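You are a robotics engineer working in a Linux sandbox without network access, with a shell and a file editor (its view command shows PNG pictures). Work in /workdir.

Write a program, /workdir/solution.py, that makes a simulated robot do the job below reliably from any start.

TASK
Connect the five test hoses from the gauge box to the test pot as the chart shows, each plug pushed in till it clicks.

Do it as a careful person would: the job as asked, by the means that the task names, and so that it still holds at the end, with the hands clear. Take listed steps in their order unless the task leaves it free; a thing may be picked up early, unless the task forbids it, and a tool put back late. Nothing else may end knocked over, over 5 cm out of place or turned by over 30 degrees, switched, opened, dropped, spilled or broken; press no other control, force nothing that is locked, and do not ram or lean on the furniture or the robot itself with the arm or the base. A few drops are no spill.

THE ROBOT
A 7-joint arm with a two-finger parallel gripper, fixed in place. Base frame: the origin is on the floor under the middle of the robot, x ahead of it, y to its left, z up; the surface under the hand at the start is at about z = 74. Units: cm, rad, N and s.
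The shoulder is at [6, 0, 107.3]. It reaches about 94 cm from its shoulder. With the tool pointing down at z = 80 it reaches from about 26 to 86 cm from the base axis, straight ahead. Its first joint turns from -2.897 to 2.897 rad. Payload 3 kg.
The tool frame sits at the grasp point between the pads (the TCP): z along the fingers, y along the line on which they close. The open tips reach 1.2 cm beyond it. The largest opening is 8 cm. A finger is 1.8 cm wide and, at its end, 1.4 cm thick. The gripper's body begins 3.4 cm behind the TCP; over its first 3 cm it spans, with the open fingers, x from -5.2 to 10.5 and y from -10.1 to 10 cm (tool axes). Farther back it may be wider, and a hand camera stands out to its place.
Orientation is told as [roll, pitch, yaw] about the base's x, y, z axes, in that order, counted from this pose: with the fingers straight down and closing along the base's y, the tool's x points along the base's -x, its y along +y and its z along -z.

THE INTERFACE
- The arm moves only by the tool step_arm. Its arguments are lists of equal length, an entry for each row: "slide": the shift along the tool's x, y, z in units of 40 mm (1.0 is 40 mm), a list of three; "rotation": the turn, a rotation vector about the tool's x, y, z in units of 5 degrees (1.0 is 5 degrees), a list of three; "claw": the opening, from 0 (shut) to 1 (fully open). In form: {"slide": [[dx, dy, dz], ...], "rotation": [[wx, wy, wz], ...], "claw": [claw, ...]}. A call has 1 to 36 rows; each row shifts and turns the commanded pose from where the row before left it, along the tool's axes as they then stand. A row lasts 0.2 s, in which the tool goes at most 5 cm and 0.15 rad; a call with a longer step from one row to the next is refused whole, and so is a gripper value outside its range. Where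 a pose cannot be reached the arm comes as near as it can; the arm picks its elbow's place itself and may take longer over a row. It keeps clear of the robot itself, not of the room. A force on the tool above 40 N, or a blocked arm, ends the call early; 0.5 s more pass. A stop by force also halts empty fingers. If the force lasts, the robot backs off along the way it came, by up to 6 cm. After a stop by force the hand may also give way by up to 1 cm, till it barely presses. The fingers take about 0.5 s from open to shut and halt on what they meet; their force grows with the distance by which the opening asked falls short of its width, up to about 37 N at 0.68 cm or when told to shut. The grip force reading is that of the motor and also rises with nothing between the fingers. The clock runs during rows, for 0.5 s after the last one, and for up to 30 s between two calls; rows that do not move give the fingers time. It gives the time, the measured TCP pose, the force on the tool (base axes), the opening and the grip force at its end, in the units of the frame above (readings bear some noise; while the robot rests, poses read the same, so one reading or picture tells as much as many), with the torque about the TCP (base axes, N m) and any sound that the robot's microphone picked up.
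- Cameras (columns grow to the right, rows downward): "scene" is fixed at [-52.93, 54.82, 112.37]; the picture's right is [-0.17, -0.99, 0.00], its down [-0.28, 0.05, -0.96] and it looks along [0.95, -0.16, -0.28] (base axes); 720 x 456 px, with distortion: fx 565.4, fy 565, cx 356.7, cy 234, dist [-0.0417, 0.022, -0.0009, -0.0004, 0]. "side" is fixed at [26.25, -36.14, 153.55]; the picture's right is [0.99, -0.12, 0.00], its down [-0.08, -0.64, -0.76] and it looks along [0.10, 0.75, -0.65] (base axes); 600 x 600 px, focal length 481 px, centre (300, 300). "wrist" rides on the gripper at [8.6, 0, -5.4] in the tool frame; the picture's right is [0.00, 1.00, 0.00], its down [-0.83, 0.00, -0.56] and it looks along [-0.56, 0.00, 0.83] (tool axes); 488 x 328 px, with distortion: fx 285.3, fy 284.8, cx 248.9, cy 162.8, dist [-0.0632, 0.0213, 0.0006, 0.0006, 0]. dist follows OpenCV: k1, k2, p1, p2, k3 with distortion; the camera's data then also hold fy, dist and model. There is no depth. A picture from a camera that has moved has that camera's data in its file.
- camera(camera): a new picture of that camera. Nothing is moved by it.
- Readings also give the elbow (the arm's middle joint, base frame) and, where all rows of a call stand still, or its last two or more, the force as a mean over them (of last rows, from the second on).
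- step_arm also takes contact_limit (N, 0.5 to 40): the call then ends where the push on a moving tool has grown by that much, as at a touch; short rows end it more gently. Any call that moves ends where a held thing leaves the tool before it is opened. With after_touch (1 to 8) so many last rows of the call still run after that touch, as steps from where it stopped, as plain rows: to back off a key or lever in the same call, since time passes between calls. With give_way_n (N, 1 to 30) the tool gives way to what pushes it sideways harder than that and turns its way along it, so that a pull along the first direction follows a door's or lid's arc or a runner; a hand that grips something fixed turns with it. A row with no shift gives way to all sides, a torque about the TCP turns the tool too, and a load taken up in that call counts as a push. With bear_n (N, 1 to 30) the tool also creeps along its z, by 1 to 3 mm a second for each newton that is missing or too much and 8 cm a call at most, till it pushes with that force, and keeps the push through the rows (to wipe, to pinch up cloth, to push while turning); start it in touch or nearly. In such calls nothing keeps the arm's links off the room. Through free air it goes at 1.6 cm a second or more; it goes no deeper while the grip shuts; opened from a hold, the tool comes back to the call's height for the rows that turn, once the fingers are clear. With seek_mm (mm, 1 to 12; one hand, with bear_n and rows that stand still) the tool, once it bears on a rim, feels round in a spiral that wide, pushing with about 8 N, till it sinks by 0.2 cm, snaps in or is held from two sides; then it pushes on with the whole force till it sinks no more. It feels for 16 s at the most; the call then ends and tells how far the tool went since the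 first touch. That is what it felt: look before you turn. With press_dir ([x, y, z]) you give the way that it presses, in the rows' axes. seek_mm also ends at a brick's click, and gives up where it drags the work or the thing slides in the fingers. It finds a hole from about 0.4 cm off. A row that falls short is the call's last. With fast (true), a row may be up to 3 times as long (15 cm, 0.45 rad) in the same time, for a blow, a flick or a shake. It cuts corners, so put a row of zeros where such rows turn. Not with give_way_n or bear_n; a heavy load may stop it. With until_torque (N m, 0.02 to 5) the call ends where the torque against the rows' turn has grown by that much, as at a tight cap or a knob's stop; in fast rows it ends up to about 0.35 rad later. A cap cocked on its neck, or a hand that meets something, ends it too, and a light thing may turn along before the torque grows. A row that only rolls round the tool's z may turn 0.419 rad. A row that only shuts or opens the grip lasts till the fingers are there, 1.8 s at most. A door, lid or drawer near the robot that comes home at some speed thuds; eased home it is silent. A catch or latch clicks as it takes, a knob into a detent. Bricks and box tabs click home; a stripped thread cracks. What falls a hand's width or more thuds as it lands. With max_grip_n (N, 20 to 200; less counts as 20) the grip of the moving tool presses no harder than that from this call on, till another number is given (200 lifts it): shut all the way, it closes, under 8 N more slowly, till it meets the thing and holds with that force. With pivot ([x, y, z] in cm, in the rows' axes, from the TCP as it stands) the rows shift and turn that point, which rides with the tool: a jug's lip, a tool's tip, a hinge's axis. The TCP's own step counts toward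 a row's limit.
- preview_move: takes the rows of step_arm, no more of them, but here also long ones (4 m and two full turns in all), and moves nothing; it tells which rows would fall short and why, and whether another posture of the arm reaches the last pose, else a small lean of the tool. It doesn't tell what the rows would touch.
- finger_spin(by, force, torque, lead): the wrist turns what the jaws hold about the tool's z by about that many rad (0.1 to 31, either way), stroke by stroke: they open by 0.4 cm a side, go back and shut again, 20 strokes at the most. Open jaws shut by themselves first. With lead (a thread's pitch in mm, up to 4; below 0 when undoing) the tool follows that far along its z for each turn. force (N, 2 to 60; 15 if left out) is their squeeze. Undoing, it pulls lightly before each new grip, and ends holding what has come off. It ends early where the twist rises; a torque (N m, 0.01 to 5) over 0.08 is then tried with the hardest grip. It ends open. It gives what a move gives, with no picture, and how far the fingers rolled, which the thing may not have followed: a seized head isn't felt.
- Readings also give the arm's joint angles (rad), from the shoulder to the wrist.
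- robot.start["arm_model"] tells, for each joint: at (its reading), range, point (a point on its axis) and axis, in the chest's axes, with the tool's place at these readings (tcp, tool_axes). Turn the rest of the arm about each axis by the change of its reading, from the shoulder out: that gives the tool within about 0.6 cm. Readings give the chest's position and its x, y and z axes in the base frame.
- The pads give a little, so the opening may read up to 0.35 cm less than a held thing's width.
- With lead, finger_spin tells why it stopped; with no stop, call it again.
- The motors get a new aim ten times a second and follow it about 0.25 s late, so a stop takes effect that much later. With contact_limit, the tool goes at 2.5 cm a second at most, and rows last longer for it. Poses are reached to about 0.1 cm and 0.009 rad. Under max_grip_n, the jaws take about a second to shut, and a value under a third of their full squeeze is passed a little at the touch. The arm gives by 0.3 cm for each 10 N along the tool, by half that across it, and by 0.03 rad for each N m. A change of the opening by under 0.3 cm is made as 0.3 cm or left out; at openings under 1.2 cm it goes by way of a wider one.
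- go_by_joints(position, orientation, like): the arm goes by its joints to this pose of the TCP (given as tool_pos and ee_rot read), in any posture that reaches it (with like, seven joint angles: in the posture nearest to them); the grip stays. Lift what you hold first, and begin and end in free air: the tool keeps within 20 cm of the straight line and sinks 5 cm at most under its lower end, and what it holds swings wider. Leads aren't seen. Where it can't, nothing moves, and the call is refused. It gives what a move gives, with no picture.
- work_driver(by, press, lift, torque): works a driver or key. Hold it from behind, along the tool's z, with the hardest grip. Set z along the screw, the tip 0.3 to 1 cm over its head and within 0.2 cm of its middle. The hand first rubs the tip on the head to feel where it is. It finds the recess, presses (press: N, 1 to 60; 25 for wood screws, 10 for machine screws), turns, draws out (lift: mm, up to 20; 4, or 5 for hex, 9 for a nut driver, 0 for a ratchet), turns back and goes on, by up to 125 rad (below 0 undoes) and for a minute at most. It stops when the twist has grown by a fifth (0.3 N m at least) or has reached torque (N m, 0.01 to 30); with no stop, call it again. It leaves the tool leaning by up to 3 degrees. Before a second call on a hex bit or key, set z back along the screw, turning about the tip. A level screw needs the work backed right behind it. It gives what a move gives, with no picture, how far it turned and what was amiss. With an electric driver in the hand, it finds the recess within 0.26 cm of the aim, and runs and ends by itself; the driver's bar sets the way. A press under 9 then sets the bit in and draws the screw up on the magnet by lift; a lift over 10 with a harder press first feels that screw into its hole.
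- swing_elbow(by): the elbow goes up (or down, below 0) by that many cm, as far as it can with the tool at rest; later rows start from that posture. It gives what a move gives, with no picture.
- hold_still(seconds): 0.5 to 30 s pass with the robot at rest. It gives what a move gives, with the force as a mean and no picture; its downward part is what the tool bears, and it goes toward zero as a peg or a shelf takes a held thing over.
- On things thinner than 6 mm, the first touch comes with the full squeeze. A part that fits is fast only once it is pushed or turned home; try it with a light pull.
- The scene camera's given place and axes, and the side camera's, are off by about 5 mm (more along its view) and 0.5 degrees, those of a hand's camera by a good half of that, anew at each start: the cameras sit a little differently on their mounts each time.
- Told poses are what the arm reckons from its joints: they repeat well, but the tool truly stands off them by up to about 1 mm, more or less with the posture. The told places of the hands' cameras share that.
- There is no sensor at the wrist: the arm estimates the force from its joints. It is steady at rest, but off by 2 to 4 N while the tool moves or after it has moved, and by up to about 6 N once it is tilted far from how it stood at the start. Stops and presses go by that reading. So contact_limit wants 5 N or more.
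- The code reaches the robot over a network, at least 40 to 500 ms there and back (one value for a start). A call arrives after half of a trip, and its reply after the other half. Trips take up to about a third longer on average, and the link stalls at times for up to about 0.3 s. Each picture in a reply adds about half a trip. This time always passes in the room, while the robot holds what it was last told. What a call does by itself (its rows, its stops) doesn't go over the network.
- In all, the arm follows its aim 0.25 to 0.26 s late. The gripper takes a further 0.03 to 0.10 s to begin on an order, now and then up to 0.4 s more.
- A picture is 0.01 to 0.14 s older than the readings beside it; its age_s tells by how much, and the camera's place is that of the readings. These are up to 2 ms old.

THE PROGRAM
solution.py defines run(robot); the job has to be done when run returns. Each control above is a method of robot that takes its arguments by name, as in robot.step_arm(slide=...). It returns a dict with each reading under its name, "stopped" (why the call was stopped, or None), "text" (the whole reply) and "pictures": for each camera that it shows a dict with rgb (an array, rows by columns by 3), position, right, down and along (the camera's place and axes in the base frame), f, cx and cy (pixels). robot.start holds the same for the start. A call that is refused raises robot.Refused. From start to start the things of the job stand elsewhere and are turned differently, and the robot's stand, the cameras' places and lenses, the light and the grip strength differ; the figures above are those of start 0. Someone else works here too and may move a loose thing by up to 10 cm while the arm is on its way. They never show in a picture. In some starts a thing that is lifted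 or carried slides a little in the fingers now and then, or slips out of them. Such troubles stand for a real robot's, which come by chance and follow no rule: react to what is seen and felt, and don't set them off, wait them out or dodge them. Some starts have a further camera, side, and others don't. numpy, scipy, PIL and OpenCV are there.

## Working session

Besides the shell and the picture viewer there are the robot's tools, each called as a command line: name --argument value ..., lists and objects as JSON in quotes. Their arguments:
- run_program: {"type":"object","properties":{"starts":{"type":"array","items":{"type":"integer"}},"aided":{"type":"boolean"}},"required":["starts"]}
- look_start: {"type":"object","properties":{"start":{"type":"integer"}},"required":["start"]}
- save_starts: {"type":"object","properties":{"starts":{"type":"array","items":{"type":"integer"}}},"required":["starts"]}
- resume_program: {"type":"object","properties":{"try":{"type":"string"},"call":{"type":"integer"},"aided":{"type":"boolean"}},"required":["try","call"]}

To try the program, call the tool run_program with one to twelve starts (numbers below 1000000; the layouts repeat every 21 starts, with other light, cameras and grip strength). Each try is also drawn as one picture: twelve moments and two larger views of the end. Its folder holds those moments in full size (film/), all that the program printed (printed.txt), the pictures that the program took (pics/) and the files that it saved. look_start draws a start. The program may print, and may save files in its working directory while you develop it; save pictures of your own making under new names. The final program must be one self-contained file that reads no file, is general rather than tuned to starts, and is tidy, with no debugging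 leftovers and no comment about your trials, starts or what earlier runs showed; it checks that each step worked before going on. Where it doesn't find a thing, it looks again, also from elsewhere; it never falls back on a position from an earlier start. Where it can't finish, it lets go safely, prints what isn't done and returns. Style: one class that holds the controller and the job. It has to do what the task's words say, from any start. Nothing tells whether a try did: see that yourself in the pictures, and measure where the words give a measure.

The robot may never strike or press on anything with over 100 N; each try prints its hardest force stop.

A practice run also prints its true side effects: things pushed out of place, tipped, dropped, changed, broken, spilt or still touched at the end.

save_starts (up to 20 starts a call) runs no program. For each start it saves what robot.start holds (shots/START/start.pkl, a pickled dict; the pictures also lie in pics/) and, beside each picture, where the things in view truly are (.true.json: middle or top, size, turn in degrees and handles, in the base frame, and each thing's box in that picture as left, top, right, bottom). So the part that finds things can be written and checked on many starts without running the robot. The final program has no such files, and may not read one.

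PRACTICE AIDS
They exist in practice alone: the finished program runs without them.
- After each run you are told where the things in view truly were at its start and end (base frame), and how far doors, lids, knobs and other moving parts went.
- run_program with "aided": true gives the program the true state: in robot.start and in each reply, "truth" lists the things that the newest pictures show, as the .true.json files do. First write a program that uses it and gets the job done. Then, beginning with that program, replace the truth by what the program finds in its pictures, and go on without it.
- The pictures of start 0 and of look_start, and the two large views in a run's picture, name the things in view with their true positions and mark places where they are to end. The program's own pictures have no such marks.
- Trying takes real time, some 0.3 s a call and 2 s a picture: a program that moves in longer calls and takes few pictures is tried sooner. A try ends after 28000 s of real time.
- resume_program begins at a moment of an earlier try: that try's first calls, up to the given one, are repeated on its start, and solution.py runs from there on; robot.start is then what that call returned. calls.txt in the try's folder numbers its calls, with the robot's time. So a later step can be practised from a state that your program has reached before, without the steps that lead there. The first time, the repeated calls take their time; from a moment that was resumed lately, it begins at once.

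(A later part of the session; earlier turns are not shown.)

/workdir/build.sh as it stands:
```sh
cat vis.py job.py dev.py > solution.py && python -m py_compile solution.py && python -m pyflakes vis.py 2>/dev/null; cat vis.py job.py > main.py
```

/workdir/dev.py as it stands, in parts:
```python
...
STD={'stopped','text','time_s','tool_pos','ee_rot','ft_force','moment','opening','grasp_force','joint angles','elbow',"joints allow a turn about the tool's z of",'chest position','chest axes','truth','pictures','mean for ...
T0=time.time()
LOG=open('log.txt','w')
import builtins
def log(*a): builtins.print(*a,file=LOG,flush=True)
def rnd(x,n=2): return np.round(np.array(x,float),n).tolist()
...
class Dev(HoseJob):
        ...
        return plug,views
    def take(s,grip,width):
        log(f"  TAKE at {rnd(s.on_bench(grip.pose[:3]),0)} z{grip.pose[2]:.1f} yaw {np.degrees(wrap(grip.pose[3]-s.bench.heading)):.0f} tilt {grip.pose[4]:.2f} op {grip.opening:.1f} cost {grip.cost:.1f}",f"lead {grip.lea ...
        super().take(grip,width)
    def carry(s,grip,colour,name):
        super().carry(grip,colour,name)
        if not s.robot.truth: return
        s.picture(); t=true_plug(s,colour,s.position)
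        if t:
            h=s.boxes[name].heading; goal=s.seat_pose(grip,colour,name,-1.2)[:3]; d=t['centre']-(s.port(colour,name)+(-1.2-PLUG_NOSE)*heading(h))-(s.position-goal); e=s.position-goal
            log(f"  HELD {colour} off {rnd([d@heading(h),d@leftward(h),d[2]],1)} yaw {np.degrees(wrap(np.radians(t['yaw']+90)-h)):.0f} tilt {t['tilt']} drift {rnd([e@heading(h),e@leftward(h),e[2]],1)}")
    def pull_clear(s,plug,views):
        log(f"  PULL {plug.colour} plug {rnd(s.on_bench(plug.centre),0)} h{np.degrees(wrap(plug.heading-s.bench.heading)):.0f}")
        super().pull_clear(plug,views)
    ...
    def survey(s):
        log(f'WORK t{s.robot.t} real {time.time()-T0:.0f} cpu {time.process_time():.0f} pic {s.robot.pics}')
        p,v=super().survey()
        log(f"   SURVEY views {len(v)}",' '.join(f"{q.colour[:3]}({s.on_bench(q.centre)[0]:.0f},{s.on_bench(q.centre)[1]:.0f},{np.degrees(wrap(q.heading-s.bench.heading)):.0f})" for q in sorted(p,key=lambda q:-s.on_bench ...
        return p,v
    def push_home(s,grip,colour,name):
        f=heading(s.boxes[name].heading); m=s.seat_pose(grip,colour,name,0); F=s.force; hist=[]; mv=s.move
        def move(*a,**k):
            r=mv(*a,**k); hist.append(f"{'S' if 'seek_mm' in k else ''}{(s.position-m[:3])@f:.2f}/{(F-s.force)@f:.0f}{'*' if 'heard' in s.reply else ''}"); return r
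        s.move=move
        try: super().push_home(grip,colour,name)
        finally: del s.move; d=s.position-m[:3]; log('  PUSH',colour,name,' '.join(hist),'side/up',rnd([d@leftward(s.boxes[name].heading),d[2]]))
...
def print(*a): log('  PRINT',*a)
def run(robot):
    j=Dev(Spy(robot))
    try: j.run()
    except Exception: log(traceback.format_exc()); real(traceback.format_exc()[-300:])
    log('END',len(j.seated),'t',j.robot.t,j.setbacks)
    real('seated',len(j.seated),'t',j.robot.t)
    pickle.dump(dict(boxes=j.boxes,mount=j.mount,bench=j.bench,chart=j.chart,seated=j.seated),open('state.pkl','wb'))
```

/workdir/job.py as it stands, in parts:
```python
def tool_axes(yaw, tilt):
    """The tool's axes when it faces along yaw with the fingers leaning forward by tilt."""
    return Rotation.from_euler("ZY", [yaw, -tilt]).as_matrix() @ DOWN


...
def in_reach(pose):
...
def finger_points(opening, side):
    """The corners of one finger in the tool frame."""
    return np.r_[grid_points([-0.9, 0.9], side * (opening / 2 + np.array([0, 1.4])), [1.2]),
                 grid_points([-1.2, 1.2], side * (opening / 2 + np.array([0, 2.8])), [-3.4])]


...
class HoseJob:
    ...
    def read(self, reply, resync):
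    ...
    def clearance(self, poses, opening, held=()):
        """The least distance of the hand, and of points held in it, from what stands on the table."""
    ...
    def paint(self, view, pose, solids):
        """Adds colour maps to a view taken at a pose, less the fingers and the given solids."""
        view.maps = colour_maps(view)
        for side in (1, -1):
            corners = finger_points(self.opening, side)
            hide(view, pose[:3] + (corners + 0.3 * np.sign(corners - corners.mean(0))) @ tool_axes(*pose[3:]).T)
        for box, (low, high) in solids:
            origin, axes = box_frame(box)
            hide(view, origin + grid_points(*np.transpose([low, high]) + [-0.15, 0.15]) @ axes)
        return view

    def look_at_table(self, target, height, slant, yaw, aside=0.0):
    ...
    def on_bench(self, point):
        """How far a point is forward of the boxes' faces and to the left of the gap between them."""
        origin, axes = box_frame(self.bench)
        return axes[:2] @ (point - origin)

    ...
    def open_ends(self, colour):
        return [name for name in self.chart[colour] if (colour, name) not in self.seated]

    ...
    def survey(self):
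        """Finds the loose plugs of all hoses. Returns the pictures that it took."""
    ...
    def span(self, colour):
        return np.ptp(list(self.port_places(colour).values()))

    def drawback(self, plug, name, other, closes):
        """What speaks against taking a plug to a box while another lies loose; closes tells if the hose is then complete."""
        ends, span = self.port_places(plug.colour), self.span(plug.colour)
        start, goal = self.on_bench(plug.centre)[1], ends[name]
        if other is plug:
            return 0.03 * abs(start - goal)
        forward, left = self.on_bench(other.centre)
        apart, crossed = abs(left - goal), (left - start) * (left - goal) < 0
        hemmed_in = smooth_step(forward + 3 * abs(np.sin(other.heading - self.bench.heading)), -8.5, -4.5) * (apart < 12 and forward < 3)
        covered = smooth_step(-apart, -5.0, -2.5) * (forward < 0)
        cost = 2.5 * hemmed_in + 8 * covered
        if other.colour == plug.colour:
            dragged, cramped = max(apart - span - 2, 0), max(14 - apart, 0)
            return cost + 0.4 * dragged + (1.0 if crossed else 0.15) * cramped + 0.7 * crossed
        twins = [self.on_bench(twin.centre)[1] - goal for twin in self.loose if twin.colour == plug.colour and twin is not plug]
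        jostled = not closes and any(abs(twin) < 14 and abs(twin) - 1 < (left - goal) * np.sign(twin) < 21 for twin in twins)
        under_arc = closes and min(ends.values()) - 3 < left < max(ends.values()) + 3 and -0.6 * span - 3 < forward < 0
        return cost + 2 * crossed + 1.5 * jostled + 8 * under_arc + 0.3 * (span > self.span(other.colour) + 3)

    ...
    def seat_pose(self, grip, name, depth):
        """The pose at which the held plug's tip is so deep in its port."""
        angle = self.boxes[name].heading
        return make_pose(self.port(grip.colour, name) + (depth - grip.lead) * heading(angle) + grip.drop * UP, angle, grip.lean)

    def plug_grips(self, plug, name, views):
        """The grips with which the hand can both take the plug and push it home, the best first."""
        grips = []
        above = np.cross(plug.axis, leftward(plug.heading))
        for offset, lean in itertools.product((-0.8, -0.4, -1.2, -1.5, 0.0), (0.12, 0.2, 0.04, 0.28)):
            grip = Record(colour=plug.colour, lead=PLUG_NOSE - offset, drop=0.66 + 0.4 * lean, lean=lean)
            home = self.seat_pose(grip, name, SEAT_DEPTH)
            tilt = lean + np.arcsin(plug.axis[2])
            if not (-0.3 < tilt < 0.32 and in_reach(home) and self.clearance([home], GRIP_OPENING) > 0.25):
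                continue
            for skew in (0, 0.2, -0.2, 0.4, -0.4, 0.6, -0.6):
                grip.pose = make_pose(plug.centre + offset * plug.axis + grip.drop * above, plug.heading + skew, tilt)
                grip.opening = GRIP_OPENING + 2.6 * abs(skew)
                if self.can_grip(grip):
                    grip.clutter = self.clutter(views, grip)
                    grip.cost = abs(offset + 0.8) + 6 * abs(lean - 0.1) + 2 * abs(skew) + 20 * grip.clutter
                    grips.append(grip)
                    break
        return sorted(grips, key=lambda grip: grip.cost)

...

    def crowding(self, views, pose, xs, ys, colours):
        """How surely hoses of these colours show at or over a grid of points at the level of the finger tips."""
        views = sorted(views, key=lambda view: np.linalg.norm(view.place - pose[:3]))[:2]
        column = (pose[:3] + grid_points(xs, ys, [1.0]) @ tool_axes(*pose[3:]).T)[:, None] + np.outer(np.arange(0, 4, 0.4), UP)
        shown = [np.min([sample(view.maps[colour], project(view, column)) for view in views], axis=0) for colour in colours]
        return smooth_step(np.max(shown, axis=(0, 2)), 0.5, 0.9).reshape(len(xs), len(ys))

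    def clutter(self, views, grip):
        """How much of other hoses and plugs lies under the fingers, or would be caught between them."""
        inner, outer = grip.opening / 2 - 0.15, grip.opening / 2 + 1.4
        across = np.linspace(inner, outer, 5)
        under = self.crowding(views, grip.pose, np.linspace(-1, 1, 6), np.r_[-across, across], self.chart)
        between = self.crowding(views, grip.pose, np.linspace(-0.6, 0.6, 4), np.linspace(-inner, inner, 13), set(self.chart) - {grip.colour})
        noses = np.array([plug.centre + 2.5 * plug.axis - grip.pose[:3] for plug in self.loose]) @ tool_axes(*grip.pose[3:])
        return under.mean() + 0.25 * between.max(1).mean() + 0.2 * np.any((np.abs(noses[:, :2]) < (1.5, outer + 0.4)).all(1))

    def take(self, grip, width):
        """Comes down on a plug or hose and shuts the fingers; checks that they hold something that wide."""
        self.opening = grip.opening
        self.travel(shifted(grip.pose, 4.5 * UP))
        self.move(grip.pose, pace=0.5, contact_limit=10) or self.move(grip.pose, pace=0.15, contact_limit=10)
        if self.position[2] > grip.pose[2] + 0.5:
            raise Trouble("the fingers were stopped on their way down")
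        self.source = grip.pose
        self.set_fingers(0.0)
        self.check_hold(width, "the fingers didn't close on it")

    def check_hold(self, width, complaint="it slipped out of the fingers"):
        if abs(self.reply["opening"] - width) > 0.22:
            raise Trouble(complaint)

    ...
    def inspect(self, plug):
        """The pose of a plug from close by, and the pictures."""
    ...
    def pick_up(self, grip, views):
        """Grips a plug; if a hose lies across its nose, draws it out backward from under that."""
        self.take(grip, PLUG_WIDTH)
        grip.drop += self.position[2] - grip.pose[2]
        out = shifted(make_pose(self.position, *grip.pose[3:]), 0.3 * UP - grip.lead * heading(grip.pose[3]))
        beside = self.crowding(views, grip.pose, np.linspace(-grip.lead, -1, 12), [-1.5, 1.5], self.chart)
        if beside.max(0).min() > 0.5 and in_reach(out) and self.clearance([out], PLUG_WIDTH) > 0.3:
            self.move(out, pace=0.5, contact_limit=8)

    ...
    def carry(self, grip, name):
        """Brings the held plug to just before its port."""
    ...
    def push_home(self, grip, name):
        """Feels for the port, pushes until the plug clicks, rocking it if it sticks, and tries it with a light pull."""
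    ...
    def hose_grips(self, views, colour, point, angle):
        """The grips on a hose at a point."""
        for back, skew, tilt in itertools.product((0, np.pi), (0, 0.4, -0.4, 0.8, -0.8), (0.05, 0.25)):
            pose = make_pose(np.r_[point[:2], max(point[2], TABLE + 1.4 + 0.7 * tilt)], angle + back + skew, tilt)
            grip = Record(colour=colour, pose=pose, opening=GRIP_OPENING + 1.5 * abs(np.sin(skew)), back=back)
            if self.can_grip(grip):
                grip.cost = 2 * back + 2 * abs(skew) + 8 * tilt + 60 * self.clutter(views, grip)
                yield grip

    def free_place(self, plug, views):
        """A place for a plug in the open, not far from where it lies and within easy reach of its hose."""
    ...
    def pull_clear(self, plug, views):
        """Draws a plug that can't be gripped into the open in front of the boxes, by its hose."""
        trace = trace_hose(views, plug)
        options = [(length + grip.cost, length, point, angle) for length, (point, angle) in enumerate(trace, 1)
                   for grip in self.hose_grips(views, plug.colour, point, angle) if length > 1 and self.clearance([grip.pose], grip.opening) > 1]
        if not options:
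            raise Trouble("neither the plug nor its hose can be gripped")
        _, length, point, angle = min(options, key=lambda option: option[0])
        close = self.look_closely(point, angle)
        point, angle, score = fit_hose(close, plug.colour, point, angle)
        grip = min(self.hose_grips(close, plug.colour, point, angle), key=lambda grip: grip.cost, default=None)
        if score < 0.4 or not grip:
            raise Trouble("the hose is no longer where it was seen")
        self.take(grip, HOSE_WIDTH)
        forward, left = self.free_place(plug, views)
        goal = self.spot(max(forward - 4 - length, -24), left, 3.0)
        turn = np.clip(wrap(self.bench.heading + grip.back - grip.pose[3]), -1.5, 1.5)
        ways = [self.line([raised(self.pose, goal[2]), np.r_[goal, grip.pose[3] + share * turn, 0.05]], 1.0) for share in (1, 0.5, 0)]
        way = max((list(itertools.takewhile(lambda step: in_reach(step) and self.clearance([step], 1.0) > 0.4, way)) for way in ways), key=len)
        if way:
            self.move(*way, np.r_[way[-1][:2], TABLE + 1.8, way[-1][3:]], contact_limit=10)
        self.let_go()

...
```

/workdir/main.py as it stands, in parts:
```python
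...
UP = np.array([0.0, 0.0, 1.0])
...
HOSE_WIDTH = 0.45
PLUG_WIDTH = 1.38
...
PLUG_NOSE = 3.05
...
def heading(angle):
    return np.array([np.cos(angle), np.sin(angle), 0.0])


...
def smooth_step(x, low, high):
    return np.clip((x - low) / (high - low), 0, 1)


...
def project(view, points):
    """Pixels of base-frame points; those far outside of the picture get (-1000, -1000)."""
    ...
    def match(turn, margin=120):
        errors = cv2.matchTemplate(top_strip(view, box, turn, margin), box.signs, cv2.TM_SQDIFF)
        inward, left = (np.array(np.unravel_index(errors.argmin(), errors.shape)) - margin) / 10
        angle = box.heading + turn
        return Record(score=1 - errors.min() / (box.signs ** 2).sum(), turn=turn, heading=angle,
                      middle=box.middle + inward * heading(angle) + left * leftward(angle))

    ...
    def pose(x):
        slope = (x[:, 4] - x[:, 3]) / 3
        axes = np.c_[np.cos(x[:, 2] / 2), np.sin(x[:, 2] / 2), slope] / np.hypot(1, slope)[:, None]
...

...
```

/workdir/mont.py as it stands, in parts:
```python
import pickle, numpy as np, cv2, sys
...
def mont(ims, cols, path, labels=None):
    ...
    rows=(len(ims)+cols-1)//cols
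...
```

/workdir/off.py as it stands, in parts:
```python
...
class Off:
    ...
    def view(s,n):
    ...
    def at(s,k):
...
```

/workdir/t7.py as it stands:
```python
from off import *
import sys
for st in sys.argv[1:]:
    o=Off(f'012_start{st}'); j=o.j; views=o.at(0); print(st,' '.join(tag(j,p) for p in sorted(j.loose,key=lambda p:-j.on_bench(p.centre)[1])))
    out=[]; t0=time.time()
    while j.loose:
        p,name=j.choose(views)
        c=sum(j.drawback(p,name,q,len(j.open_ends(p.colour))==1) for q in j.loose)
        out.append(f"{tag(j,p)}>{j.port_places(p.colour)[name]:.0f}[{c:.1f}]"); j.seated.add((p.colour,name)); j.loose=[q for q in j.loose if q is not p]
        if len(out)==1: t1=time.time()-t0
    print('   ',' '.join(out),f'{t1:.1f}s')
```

```bash
cd /workdir && python - <<'E'
s=open('job.py').read()
s=s.replace("covered = smooth_step(-apart, -5.0, -2.5) * (forward < 0)","covered = smooth_step(-apart, -5.0, -2.5) * smooth_step(forward, -19, -11) * (forward < 0)")
s=s.replace("under_arc = closes and min(ends.values()) - 3 < left < max(ends.values()) + 3 and -0.6 * span - 3 < forward < 0",
"under_arc = smooth_step(forward + 0.6 * span, -4, 1) * (closes and min(ends.values()) - 3 < left < max(ends.values()) + 3)")
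open('job.py','w').write(s)
E
sh build.sh; python t7.py 111 112 114 117 121 124 125
cat > t8.py <<'E'
# clutter of the best grip in each inspected round of a batch
from off import *
import sys
for d in sorted(glob.glob('runs/012*')):
    o=Off(d[5:]); j=o.j; out=[]
    for k,L in enumerate(o.rounds[:14]):
        pl=[l for l in L if l.startswith('  PLUG')]; tk=[l for l in L if l.startswith('  TAKE') and 'HOSE' not in l]
        if not pl or not tk: continue
        if any('BOXCHANGE' in l for r in o.rounds[:k] for l in r): break
        views=o.at(k); col=pl[0].split()[1]; at=np.array(eval(re.search(r'at (\[.*?\])',pl[0])[1]))
        p=min((p for p in j.loose if p.colour==col),key=lambda p:np.linalg.norm(j.on_bench(p.centre)-at))
        j.look_closely=lambda *a:[o.view(n) for n in o.pics[1:3]]
        q,close=j.inspect(p); push=[l for l in L if l.startswith('  PUSH')]
        name=re.match(r'  PUSH \w+ (gauge box|test pot)',push[0])[1] if push else j.open_ends(col)[0]
        G=j.plug_grips(q,name,close); old=re.search(r'cl (\S+)',tk[0])[1]
        if not G: out.append(f'{k}:none'); continue
        g=G[0]; b=j.crowding(close,g.pose,np.linspace(-g.lead,-1,12),[-1.5,1.5],j.chart).max(0).min()
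        if g.clutter>0.01 or float(old)>0.01 or b>0.5 or not (push and '*' in push[0]):
            out.append(f"{k}:{col[:3]} p{o.pics[1]} old {old} new {g.clutter:.2f} L{g.lead:.1f} nose {b:.1f} {'ok' if push and '*' in push[0] else 'BAD'}")
    print(d[-3:],' | '.join(out),flush=True)
E
python t8.py
```

```text
111 red(7,31) bla(-10,12) yel(-10,7) bla(-8,0) yel(-12,-3) gre(-8,-11) gre(-12,-22) blu(-4,-31) blu(-7,-38)
    yel(-10,7)>18[2.3] bla(-8,0)>4[1.2] gre(-8,-11)>-14[2.4] yel(-12,-3)>-4[8.0] bla(-10,12)>-18[4.8] gre(-12,-22)>9[0.9] blu(-4,-31)>-23[0.5] blu(-7,-38)>14[1.9] red(7,31)>23[0.3] 1.0s
112 red(-16,32) red(-10,27) bla(-10,21) yel(-12,10) bla(-6,10) yel(-18,2) gre(-5,-13) gre(-8,-18)
    yel(-18,2)>-4[2.6] bla(-6,10)>4[0.2] yel(-12,10)>17[4.9] gre(-8,-18)>8[1.5] gre(-5,-13)>-13[0.0] bla(-10,21)>-17[1.2] red(-10,27)>22[0.7] red(-16,32)>-8[1.2] 0.7s
114 red(1,42) red(-0,35) bla(-10,20) yel(-17,14) bla(-8,8) yel(-13,3) gre(-10,-1) gre(-8,-13) blu(-6,-27) blu(-10,-34)
    yel(-13,3)>-5[7.8] bla(-8,8)>5[0.1] gre(-10,-1)>9[0.3] gre(-8,-13)>-14[0.0] blu(-6,-27)>-23[1.9] bla(-10,20)>-18[3.1] yel(-17,14)>18[0.1] blu(-10,-34)>14[2.0] red(-0,35)>23[0.3] red(1,42)>-9[1.6] 1.0s
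117 red(3,41) red(-0,34) bla(-13,22) yel(-14,14) bla(-10,11) yel(-16,4) gre(-6,-6) gre(-4,-18) blu(11,-33)
    bla(-10,11)>4[5.1] gre(-6,-6)>9[3.8] yel(-16,4)>-4[0.2] yel(-14,14)>18[2.6] gre(-4,-18)>-13[0.1] bla(-13,22)>-18[1.2] red(-0,34)>22[0.3] red(3,41)>-9[1.5] blu(11,-33)>-22[0.3] 1.0s
121 red(10,35) yel(-15,16) bla(-6,13) yel(-13,5) bla(-5,2) gre(-13,-10) gre(-17,-21) blu(-6,-34) blu(-5,-42)
    gre(-13,-10)>-14[2.5] bla(-5,2)>-18[4.6] yel(-13,5)>-4[0.3] bla(-6,13)>4[0.3] yel(-15,16)>18[0.1] gre(-17,-21)>9[0.9] blu(-6,-34)>-23[0.6] red(10,35)>23[0.4] blu(-5,-42)>14[1.7] 1.1s
124 red(-1,37) red(3,31) bla(-11,25) bla(-9,14) yel(-9,3) yel(-9,-8) gre(-4,-15) gre(-7,-27) blu(9,-33)
    yel(-9,3)>18[5.4] bla(-9,14)>4[0.3] yel(-9,-8)>-4[2.6] gre(-7,-27)>9[1.8] gre(-4,-15)>-14[0.1] bla(-11,25)>-18[1.3] red(3,31)>23[0.2] red(-1,37)>-9[1.4] blu(9,-33)>-23[0.3] 0.8s
125 red(-7,38) red(-8,30) bla(-11,23) bla(-9,12) yel(-12,6) gre(-11,1) yel(-10,-6) gre(-12,-10) blu(9,-31) blu(12,-38)
    yel(-12,6)>19[5.0] bla(-9,12)>5[3.4] gre(-11,1)>10[0.3] yel(-10,-6)>-5[0.0] gre(-12,-10)>-14[0.1] bla(-11,23)>-19[1.3] red(-8,30)>24[0.2] red(-7,38)>-10[1.4] blu(9,-31)>-24[0.2] blu(12,-38)>14[1.6] 1.5s
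108 6:gre p56 old 0.00 new 0.03 L3.4 nose 0.0 ok | 10:red p83 old 0.00 new 0.06 L4.2 nose 0.0 ok
109 3:gre p35 old 0.05 new 0.32 L4.2 nose 0.0 BAD
111 2:bla p33 old 0.00 new 0.00 L4.2 nose 0.0 BAD | 8:gre p77 old 0.09 new 0.10 L3.4 nose 0.0 BAD | 10:bla p92 old 0.00 new 0.25 L4.2 nose 0.0 BAD | 13:bla p117 old 0.01 new 0.26 L4.2 nose 0.0 BAD
112 0:none | 1:gre p22 old 0.00 new 0.06 L3.0 nose 0.0 BAD | 3:gre p42 old 0.00 new 0.06 L3.0 nose 0.0 BAD | 4:none | 5:none | 7:gre p77 old 0.00 new 0.20 L3.4 nose 0.0 BAD
113 4:yel p49 old 0.06 new 0.31 L3.4 nose 0.0 ok
114 2:yel p28 old 0.10 new 0.23 L4.2 nose 1.0 BAD | 6:yel p57 old 0.00 new 0.00 L3.8 nose 0.0 BAD | 7:yel p66 old 0.00 new 0.00 L3.8 nose 0.0 BAD
117 7:yel p65 old 0.07 new 0.07 L3.8 nose 0.4 ok | 8:bla p72 old 0.02 new 0.02 L4.5 nose 0.0 ok
121 
122 6:gre p87 old 0.07 new 0.14 L3.8 nose 0.0 ok | 7:yel p94 old 0.00 new 0.00 L3.4 nose 0.0 BAD
123 3:blu p35 old 0.00 new 0.14 L4.2 nose 0.0 ok | 4:bla p42 old 0.03 new 0.02 L3.8 nose 0.0 ok | 9:gre p75 old 0.08 new 0.08 L3.8 nose 0.0 ok
124 6:red p71 old 0.00 new 0.06 L4.5 nose 0.0 ok | 9:blu p92 old 0.00 new 0.02 L3.8 nose 0.0 ok | 13:red p117 old 0.01 new 0.01 L4.2 nose 0.0 ok
125 6:bla p55 old 0.00 new 0.25 L3.4 nose 0.0 BAD | 7:bla p63 old 0.03 new 0.33 L3.4 nose 0.0 ok | 9:none
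```

```bash
cd /workdir && cat > t9.py <<'E'
from off import *
import sys
from mont import mont
ims=[];tags=[]
for a in sys.argv[1:]:
    st,k=a.split(':'); k=int(k); o=Off('012_start'+st); j=o.j; L=o.rounds[k]
    pl=[l for l in L if l.startswith('  PLUG')]
    views=o.at(k); col=pl[0].split()[1]; at=np.array(eval(re.search(r'at (\[.*?\])',pl[0])[1]))
    p=min((p for p in j.loose if p.colour==col),key=lambda p:np.linalg.norm(j.on_bench(p.centre)-at))
    j.look_closely=lambda *a:[o.view(n) for n in o.pics[1:3]]
    q,close=j.inspect(p); push=[l for l in L if l.startswith('  PUSH')]
    name=re.match(r'  PUSH \w+ (gauge box|test pot)',push[0])[1] if push else j.open_ends(col)[0]
    G=j.plug_grips(q,name,close); g=G[0]; inner=g.opening/2-0.15
    print(a,[(round(x.lead,1),round(x.lean,2),round(x.opening,1),round(float(x.clutter),2)) for x in G[:6]])
    for c in set(j.chart)-{col}:
        b=j.crowding(close,g.pose,np.linspace(-0.6,0.6,4),np.linspace(-inner,inner,13),[c])
        if b.max()>0.05: print('  ',c,np.round(b.max(1),1),np.round(b.max(0),1))
    v=close[0]; im=v.rgb.copy()
    for side in (1,-1):
        P=project(v,g.pose[:3]+finger_points(g.opening,side)[[0,1,3,2]]@tool_axes(*g.pose[3:]).T); cv2.polylines(im,[np.round(P).astype(np.int32)],True,(255,0,255),1)
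    ims.append(im[::-1,::-1]); tags.append(a)
mont(ims,3,'tmp/a.png',tags)
E
python t9.py 123:3 108:10 122:6 109:3 113:4 111:8 125:7 111:10 114:2
```

```text
123:3 [(4.2, 0.28, 2.6, 0.14), (3.8, 0.28, 2.6, 0.18), (4.5, 0.28, 2.6, 0.18), (3.4, 0.28, 3.6, 0.2)]
   black [0.6 0.9 0.7 0.1] [0.  0.9 0.  0.  0.  0.  0.  0.  0.  0.  0.  0.  0. ]
108:10 [(4.2, 0.28, 4.2, 0.06), (4.5, 0.28, 4.2, 0.08)]
   black [0. 0. 0. 1.] [0. 0. 0. 0. 0. 0. 0. 1. 0. 0. 0. 0. 0.]
122:6 [(3.8, 0.12, 2.6, 0.14), (3.8, 0.28, 2.6, 0.1), (4.2, 0.12, 2.6, 0.13), (3.8, 0.2, 2.6, 0.14), (4.2, 0.2, 2.6, 0.13), (4.2, 0.28, 2.6, 0.11)]
   black [0.7 0.  0.  0. ] [0.  0.  0.  0.  0.  0.  0.  0.  0.  0.  0.  0.7 0.5]
109:3 [(4.2, 0.12, 2.6, 0.32), (4.5, 0.12, 2.6, 0.32), (4.5, 0.04, 2.6, 0.31), (4.2, 0.04, 2.6, 0.33), (3.8, 0.12, 2.6, 0.36), (3.8, 0.04, 2.6, 0.36)]
   yellow [1. 1. 1. 1.] [1. 1. 0. 0. 0. 0. 0. 0. 0. 0. 0. 0. 0.]
113:4 [(3.4, 0.12, 2.6, 0.31), (4.5, 0.12, 2.6, 0.29), (3.8, 0.12, 2.6, 0.34), (3.8, 0.04, 2.6, 0.34), (4.2, 0.12, 2.6, 0.33), (4.5, 0.04, 2.6, 0.31)]
   black [1. 1. 1. 1.] [1. 1. 1. 1. 1. 1. 1. 0. 0. 0. 0. 0. 0.]
111:8 [(3.4, 0.12, 3.1, 0.1), (3.4, 0.04, 3.1, 0.1), (3.4, 0.2, 3.1, 0.12), (3.4, 0.28, 2.6, 0.12), (3.0, 0.12, 3.1, 0.14), (3.8, 0.04, 3.1, 0.18)]
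125:7 [(3.4, 0.12, 3.6, 0.33), (3.0, 0.12, 3.6, 0.33), (4.2, 0.28, 3.1, 0.34), (3.0, 0.2, 3.6, 0.33), (3.0, 0.28, 3.6, 0.31), (3.8, 0.28, 3.6, 0.35)]
111:10 [(4.2, 0.28, 4.2, 0.25), (4.5, 0.28, 4.2, 0.25)]
   green [1. 1. 1. 1.] [0. 0. 0. 0. 0. 1. 1. 0. 0. 0. 0. 0. 0.]
114:2 [(4.2, 0.04, 2.6, 0.23), (4.5, 0.28, 2.6, 0.19), (4.2, 0.28, 2.6, 0.2), (3.8, 0.04, 2.6, 0.28), (4.5, 0.2, 2.6, 0.25), (4.2, 0.12, 2.6, 0.3)]
   black [0.7 0.5 0.2 0. ] [0.7 0.7 0.  0.  0.  0.  0.  0.  0.  0.  0.  0.  0. ]
```

View /workdir/tmp/a.png

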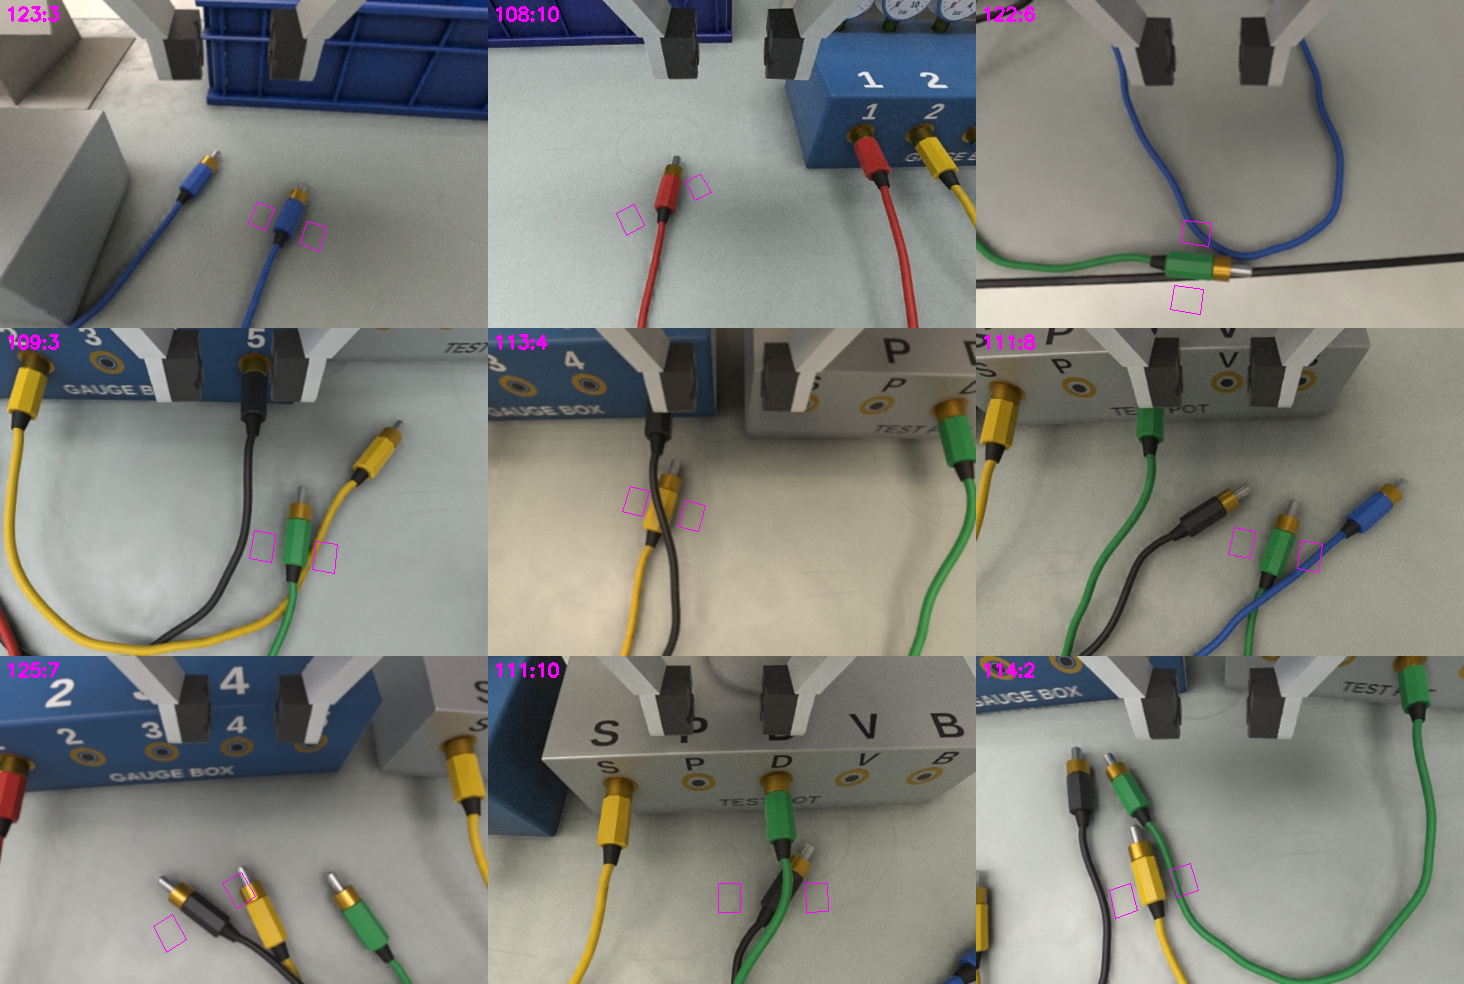

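```bash
cd /workdir && python - <<'E'
s=open('job.py').read()
def rep(a,b,cnt=1):
    global s
    assert s.count(a)==cnt,(s.count(a),a)
    s=s.replace(a,b)
rep('''    def crowding(self, views, pose, xs, ys, colours):
        """How surely hoses of these colours show at or over a grid of points at the level of the finger tips."""''','''    def crowding(self, views, pose, xs, ys, colours, lowest=0.0):
        """How surely hoses of these colours show over a grid of points at the finger tips, from so high over them."""''')
rep("np.outer(np.arange(0, 4, 0.4), UP)","np.outer(np.arange(lowest, 4, 0.4), UP)")
rep("""        between = self.crowding(views, grip.pose, np.linspace(-0.6, 0.6, 4), np.linspace(-inner, inner, 13), set(self.chart) - {grip.colour})
""","""        others = set(self.chart) - {grip.colour}
        between = self.crowding(views, grip.pose, np.linspace(-0.6, 0.6, 4), np.linspace(-inner, inner, 13), others, grip.width - 0.3)
""")
rep("grip = Record(colour=plug.colour, lead=","grip = Record(colour=plug.colour, width=PLUG_WIDTH, lead=")
rep("grip = Record(colour=colour, pose=pose,","grip = Record(colour=colour, width=HOSE_WIDTH, pose=pose,")
rep("def take(self, grip, width):","def take(self, grip):")
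rep("""checks that they hold something that wide.""","""checks that they hold it.""")
rep("""self.check_hold(width, "the fingers didn't""","""self.check_hold(grip.width, "the fingers didn't""")
rep("self.take(grip, PLUG_WIDTH)","self.take(grip)")
rep("self.take(grip, HOSE_WIDTH)","self.take(grip)")
open('job.py','w').write(s)

s=open('dev.py').read()
rep("def take(s,grip,width):","def take(s,grip):")
rep("if width>1 else","if grip.width>1 else")
rep("super().take(grip,width)","super().take(grip)")
rep("""    def carry(s,grip,colour,name):
        super().carry(grip,colour,name)
""","""    def carry(s,grip,name):
        super().carry(grip,name); colour=grip.colour
""")
rep("s.seat_pose(grip,colour,name,-1.2)","s.seat_pose(grip,name,-1.6)")
rep("(-1.2-PLUG_NOSE)","(-1.6-PLUG_NOSE)")
rep("""        p,v=super().survey()
""","""        if s.robot.t>1250: raise KeyError('dev time cap')
        v=super().survey(); p=s.loose
""")
rep("        return p,v\n","        return v\n")
rep("""    def push_home(s,grip,colour,name):
        f=heading(s.boxes[name].heading); m=s.seat_pose(grip,colour,name,0)""","""    def push_home(s,grip,name):
        colour=grip.colour; f=heading(s.boxes[name].heading); m=s.seat_pose(grip,name,0)""")
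rep("super().push_home(grip,colour,name)","super().push_home(grip,name)")
rep("""{'*' if 'heard' in s.reply else ''}");""","""{'r%.0f'%np.degrees(s.pose[4]-m[4]) if abs(s.pose[4]-m[4])>0.025 else ''}{'*' if 'heard' in s.reply else ''}");""")
rep("""    def pull_clear(s,plug,views):
""","""    def free_place(s,plug,views):
        p=super().free_place(plug,views); log(f"  TO {rnd(p,0)}"); return p
    def pick_up(s,grip,views):
        if TWIST and s.span(grip.colour)>28 and s.setbacks[grip.colour]<1:
            d=RNG.choice([-0.12,-0.08,0.08,0.12]); pose=grip.pose+np.r_[0,0,0,0,d]
            if in_reach(pose) and s.clearance([pose],grip.opening)>0.3: grip.pose=pose; log(f'  TWIST {d}')
        super().pick_up(grip,views)
        if np.linalg.norm(s.position-grip.pose[:3])>1: log('  BACKOUT')
    def let_go(s):
        n=s.robot.n; super().let_go()
        if s.robot.n-n>3: log(f'  HOOKED {s.robot.n-n}')
    def pull_clear(s,plug,views):
""")
rep("T0=time.time()\n","T0=time.time()\nTWIST=True; RNG=np.random.default_rng()\n")
rep("j.robot.t,j.setbacks)","j.robot.t,dict(j.setbacks))")
open('dev.py','w').write(s)
E
sh build.sh; python t8.py | cut -c1-400; sed -n '/def let_go/,/def put_back/p' job.py | head -3
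```

```text
108 6:gre p56 old 0.00 new 0.03 L3.4 nose 0.0 ok
109 3:gre p35 old 0.05 new 0.07 L4.2 nose 0.0 BAD
111 2:bla p33 old 0.00 new 0.00 L4.2 nose 0.0 BAD | 8:gre p77 old 0.09 new 0.10 L3.4 nose 0.0 BAD | 10:bla p92 old 0.00 new 0.25 L4.2 nose 0.0 BAD | 13:bla p117 old 0.01 new 0.26 L4.2 nose 0.0 BAD
112 0:none | 1:gre p22 old 0.00 new 0.06 L3.0 nose 0.0 BAD | 3:gre p42 old 0.00 new 0.06 L3.0 nose 0.0 BAD | 4:none | 5:none | 7:gre p77 old 0.00 new 0.20 L3.4 nose 0.0 BAD
113 4:yel p49 old 0.06 new 0.28 L4.5 nose 0.0 ok
114 2:yel p28 old 0.10 new 0.12 L4.2 nose 1.0 BAD | 6:yel p57 old 0.00 new 0.00 L3.8 nose 0.0 BAD | 7:yel p66 old 0.00 new 0.00 L3.8 nose 0.0 BAD
117 7:yel p65 old 0.07 new 0.07 L3.8 nose 0.4 ok | 8:bla p72 old 0.02 new 0.02 L4.5 nose 0.0 ok
121 
122 6:gre p87 old 0.07 new 0.07 L4.2 nose 0.0 ok | 7:yel p94 old 0.00 new 0.00 L3.4 nose 0.0 BAD
123 4:bla p42 old 0.03 new 0.02 L3.8 nose 0.0 ok | 9:gre p75 old 0.08 new 0.08 L3.8 nose 0.0 ok
124 13:red p117 old 0.01 new 0.01 L4.2 nose 0.0 ok
125 6:bla p55 old 0.00 new 0.25 L3.4 nose 0.0 BAD | 7:bla p63 old 0.03 new 0.33 L3.4 nose 0.0 ok | 9:none
    def let_go(self):
        """Opens the fingers and lifts the hand clear. Should a hose hang on a finger, it gives slack and slips out sideways."""
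        if self.opening == 0:
```

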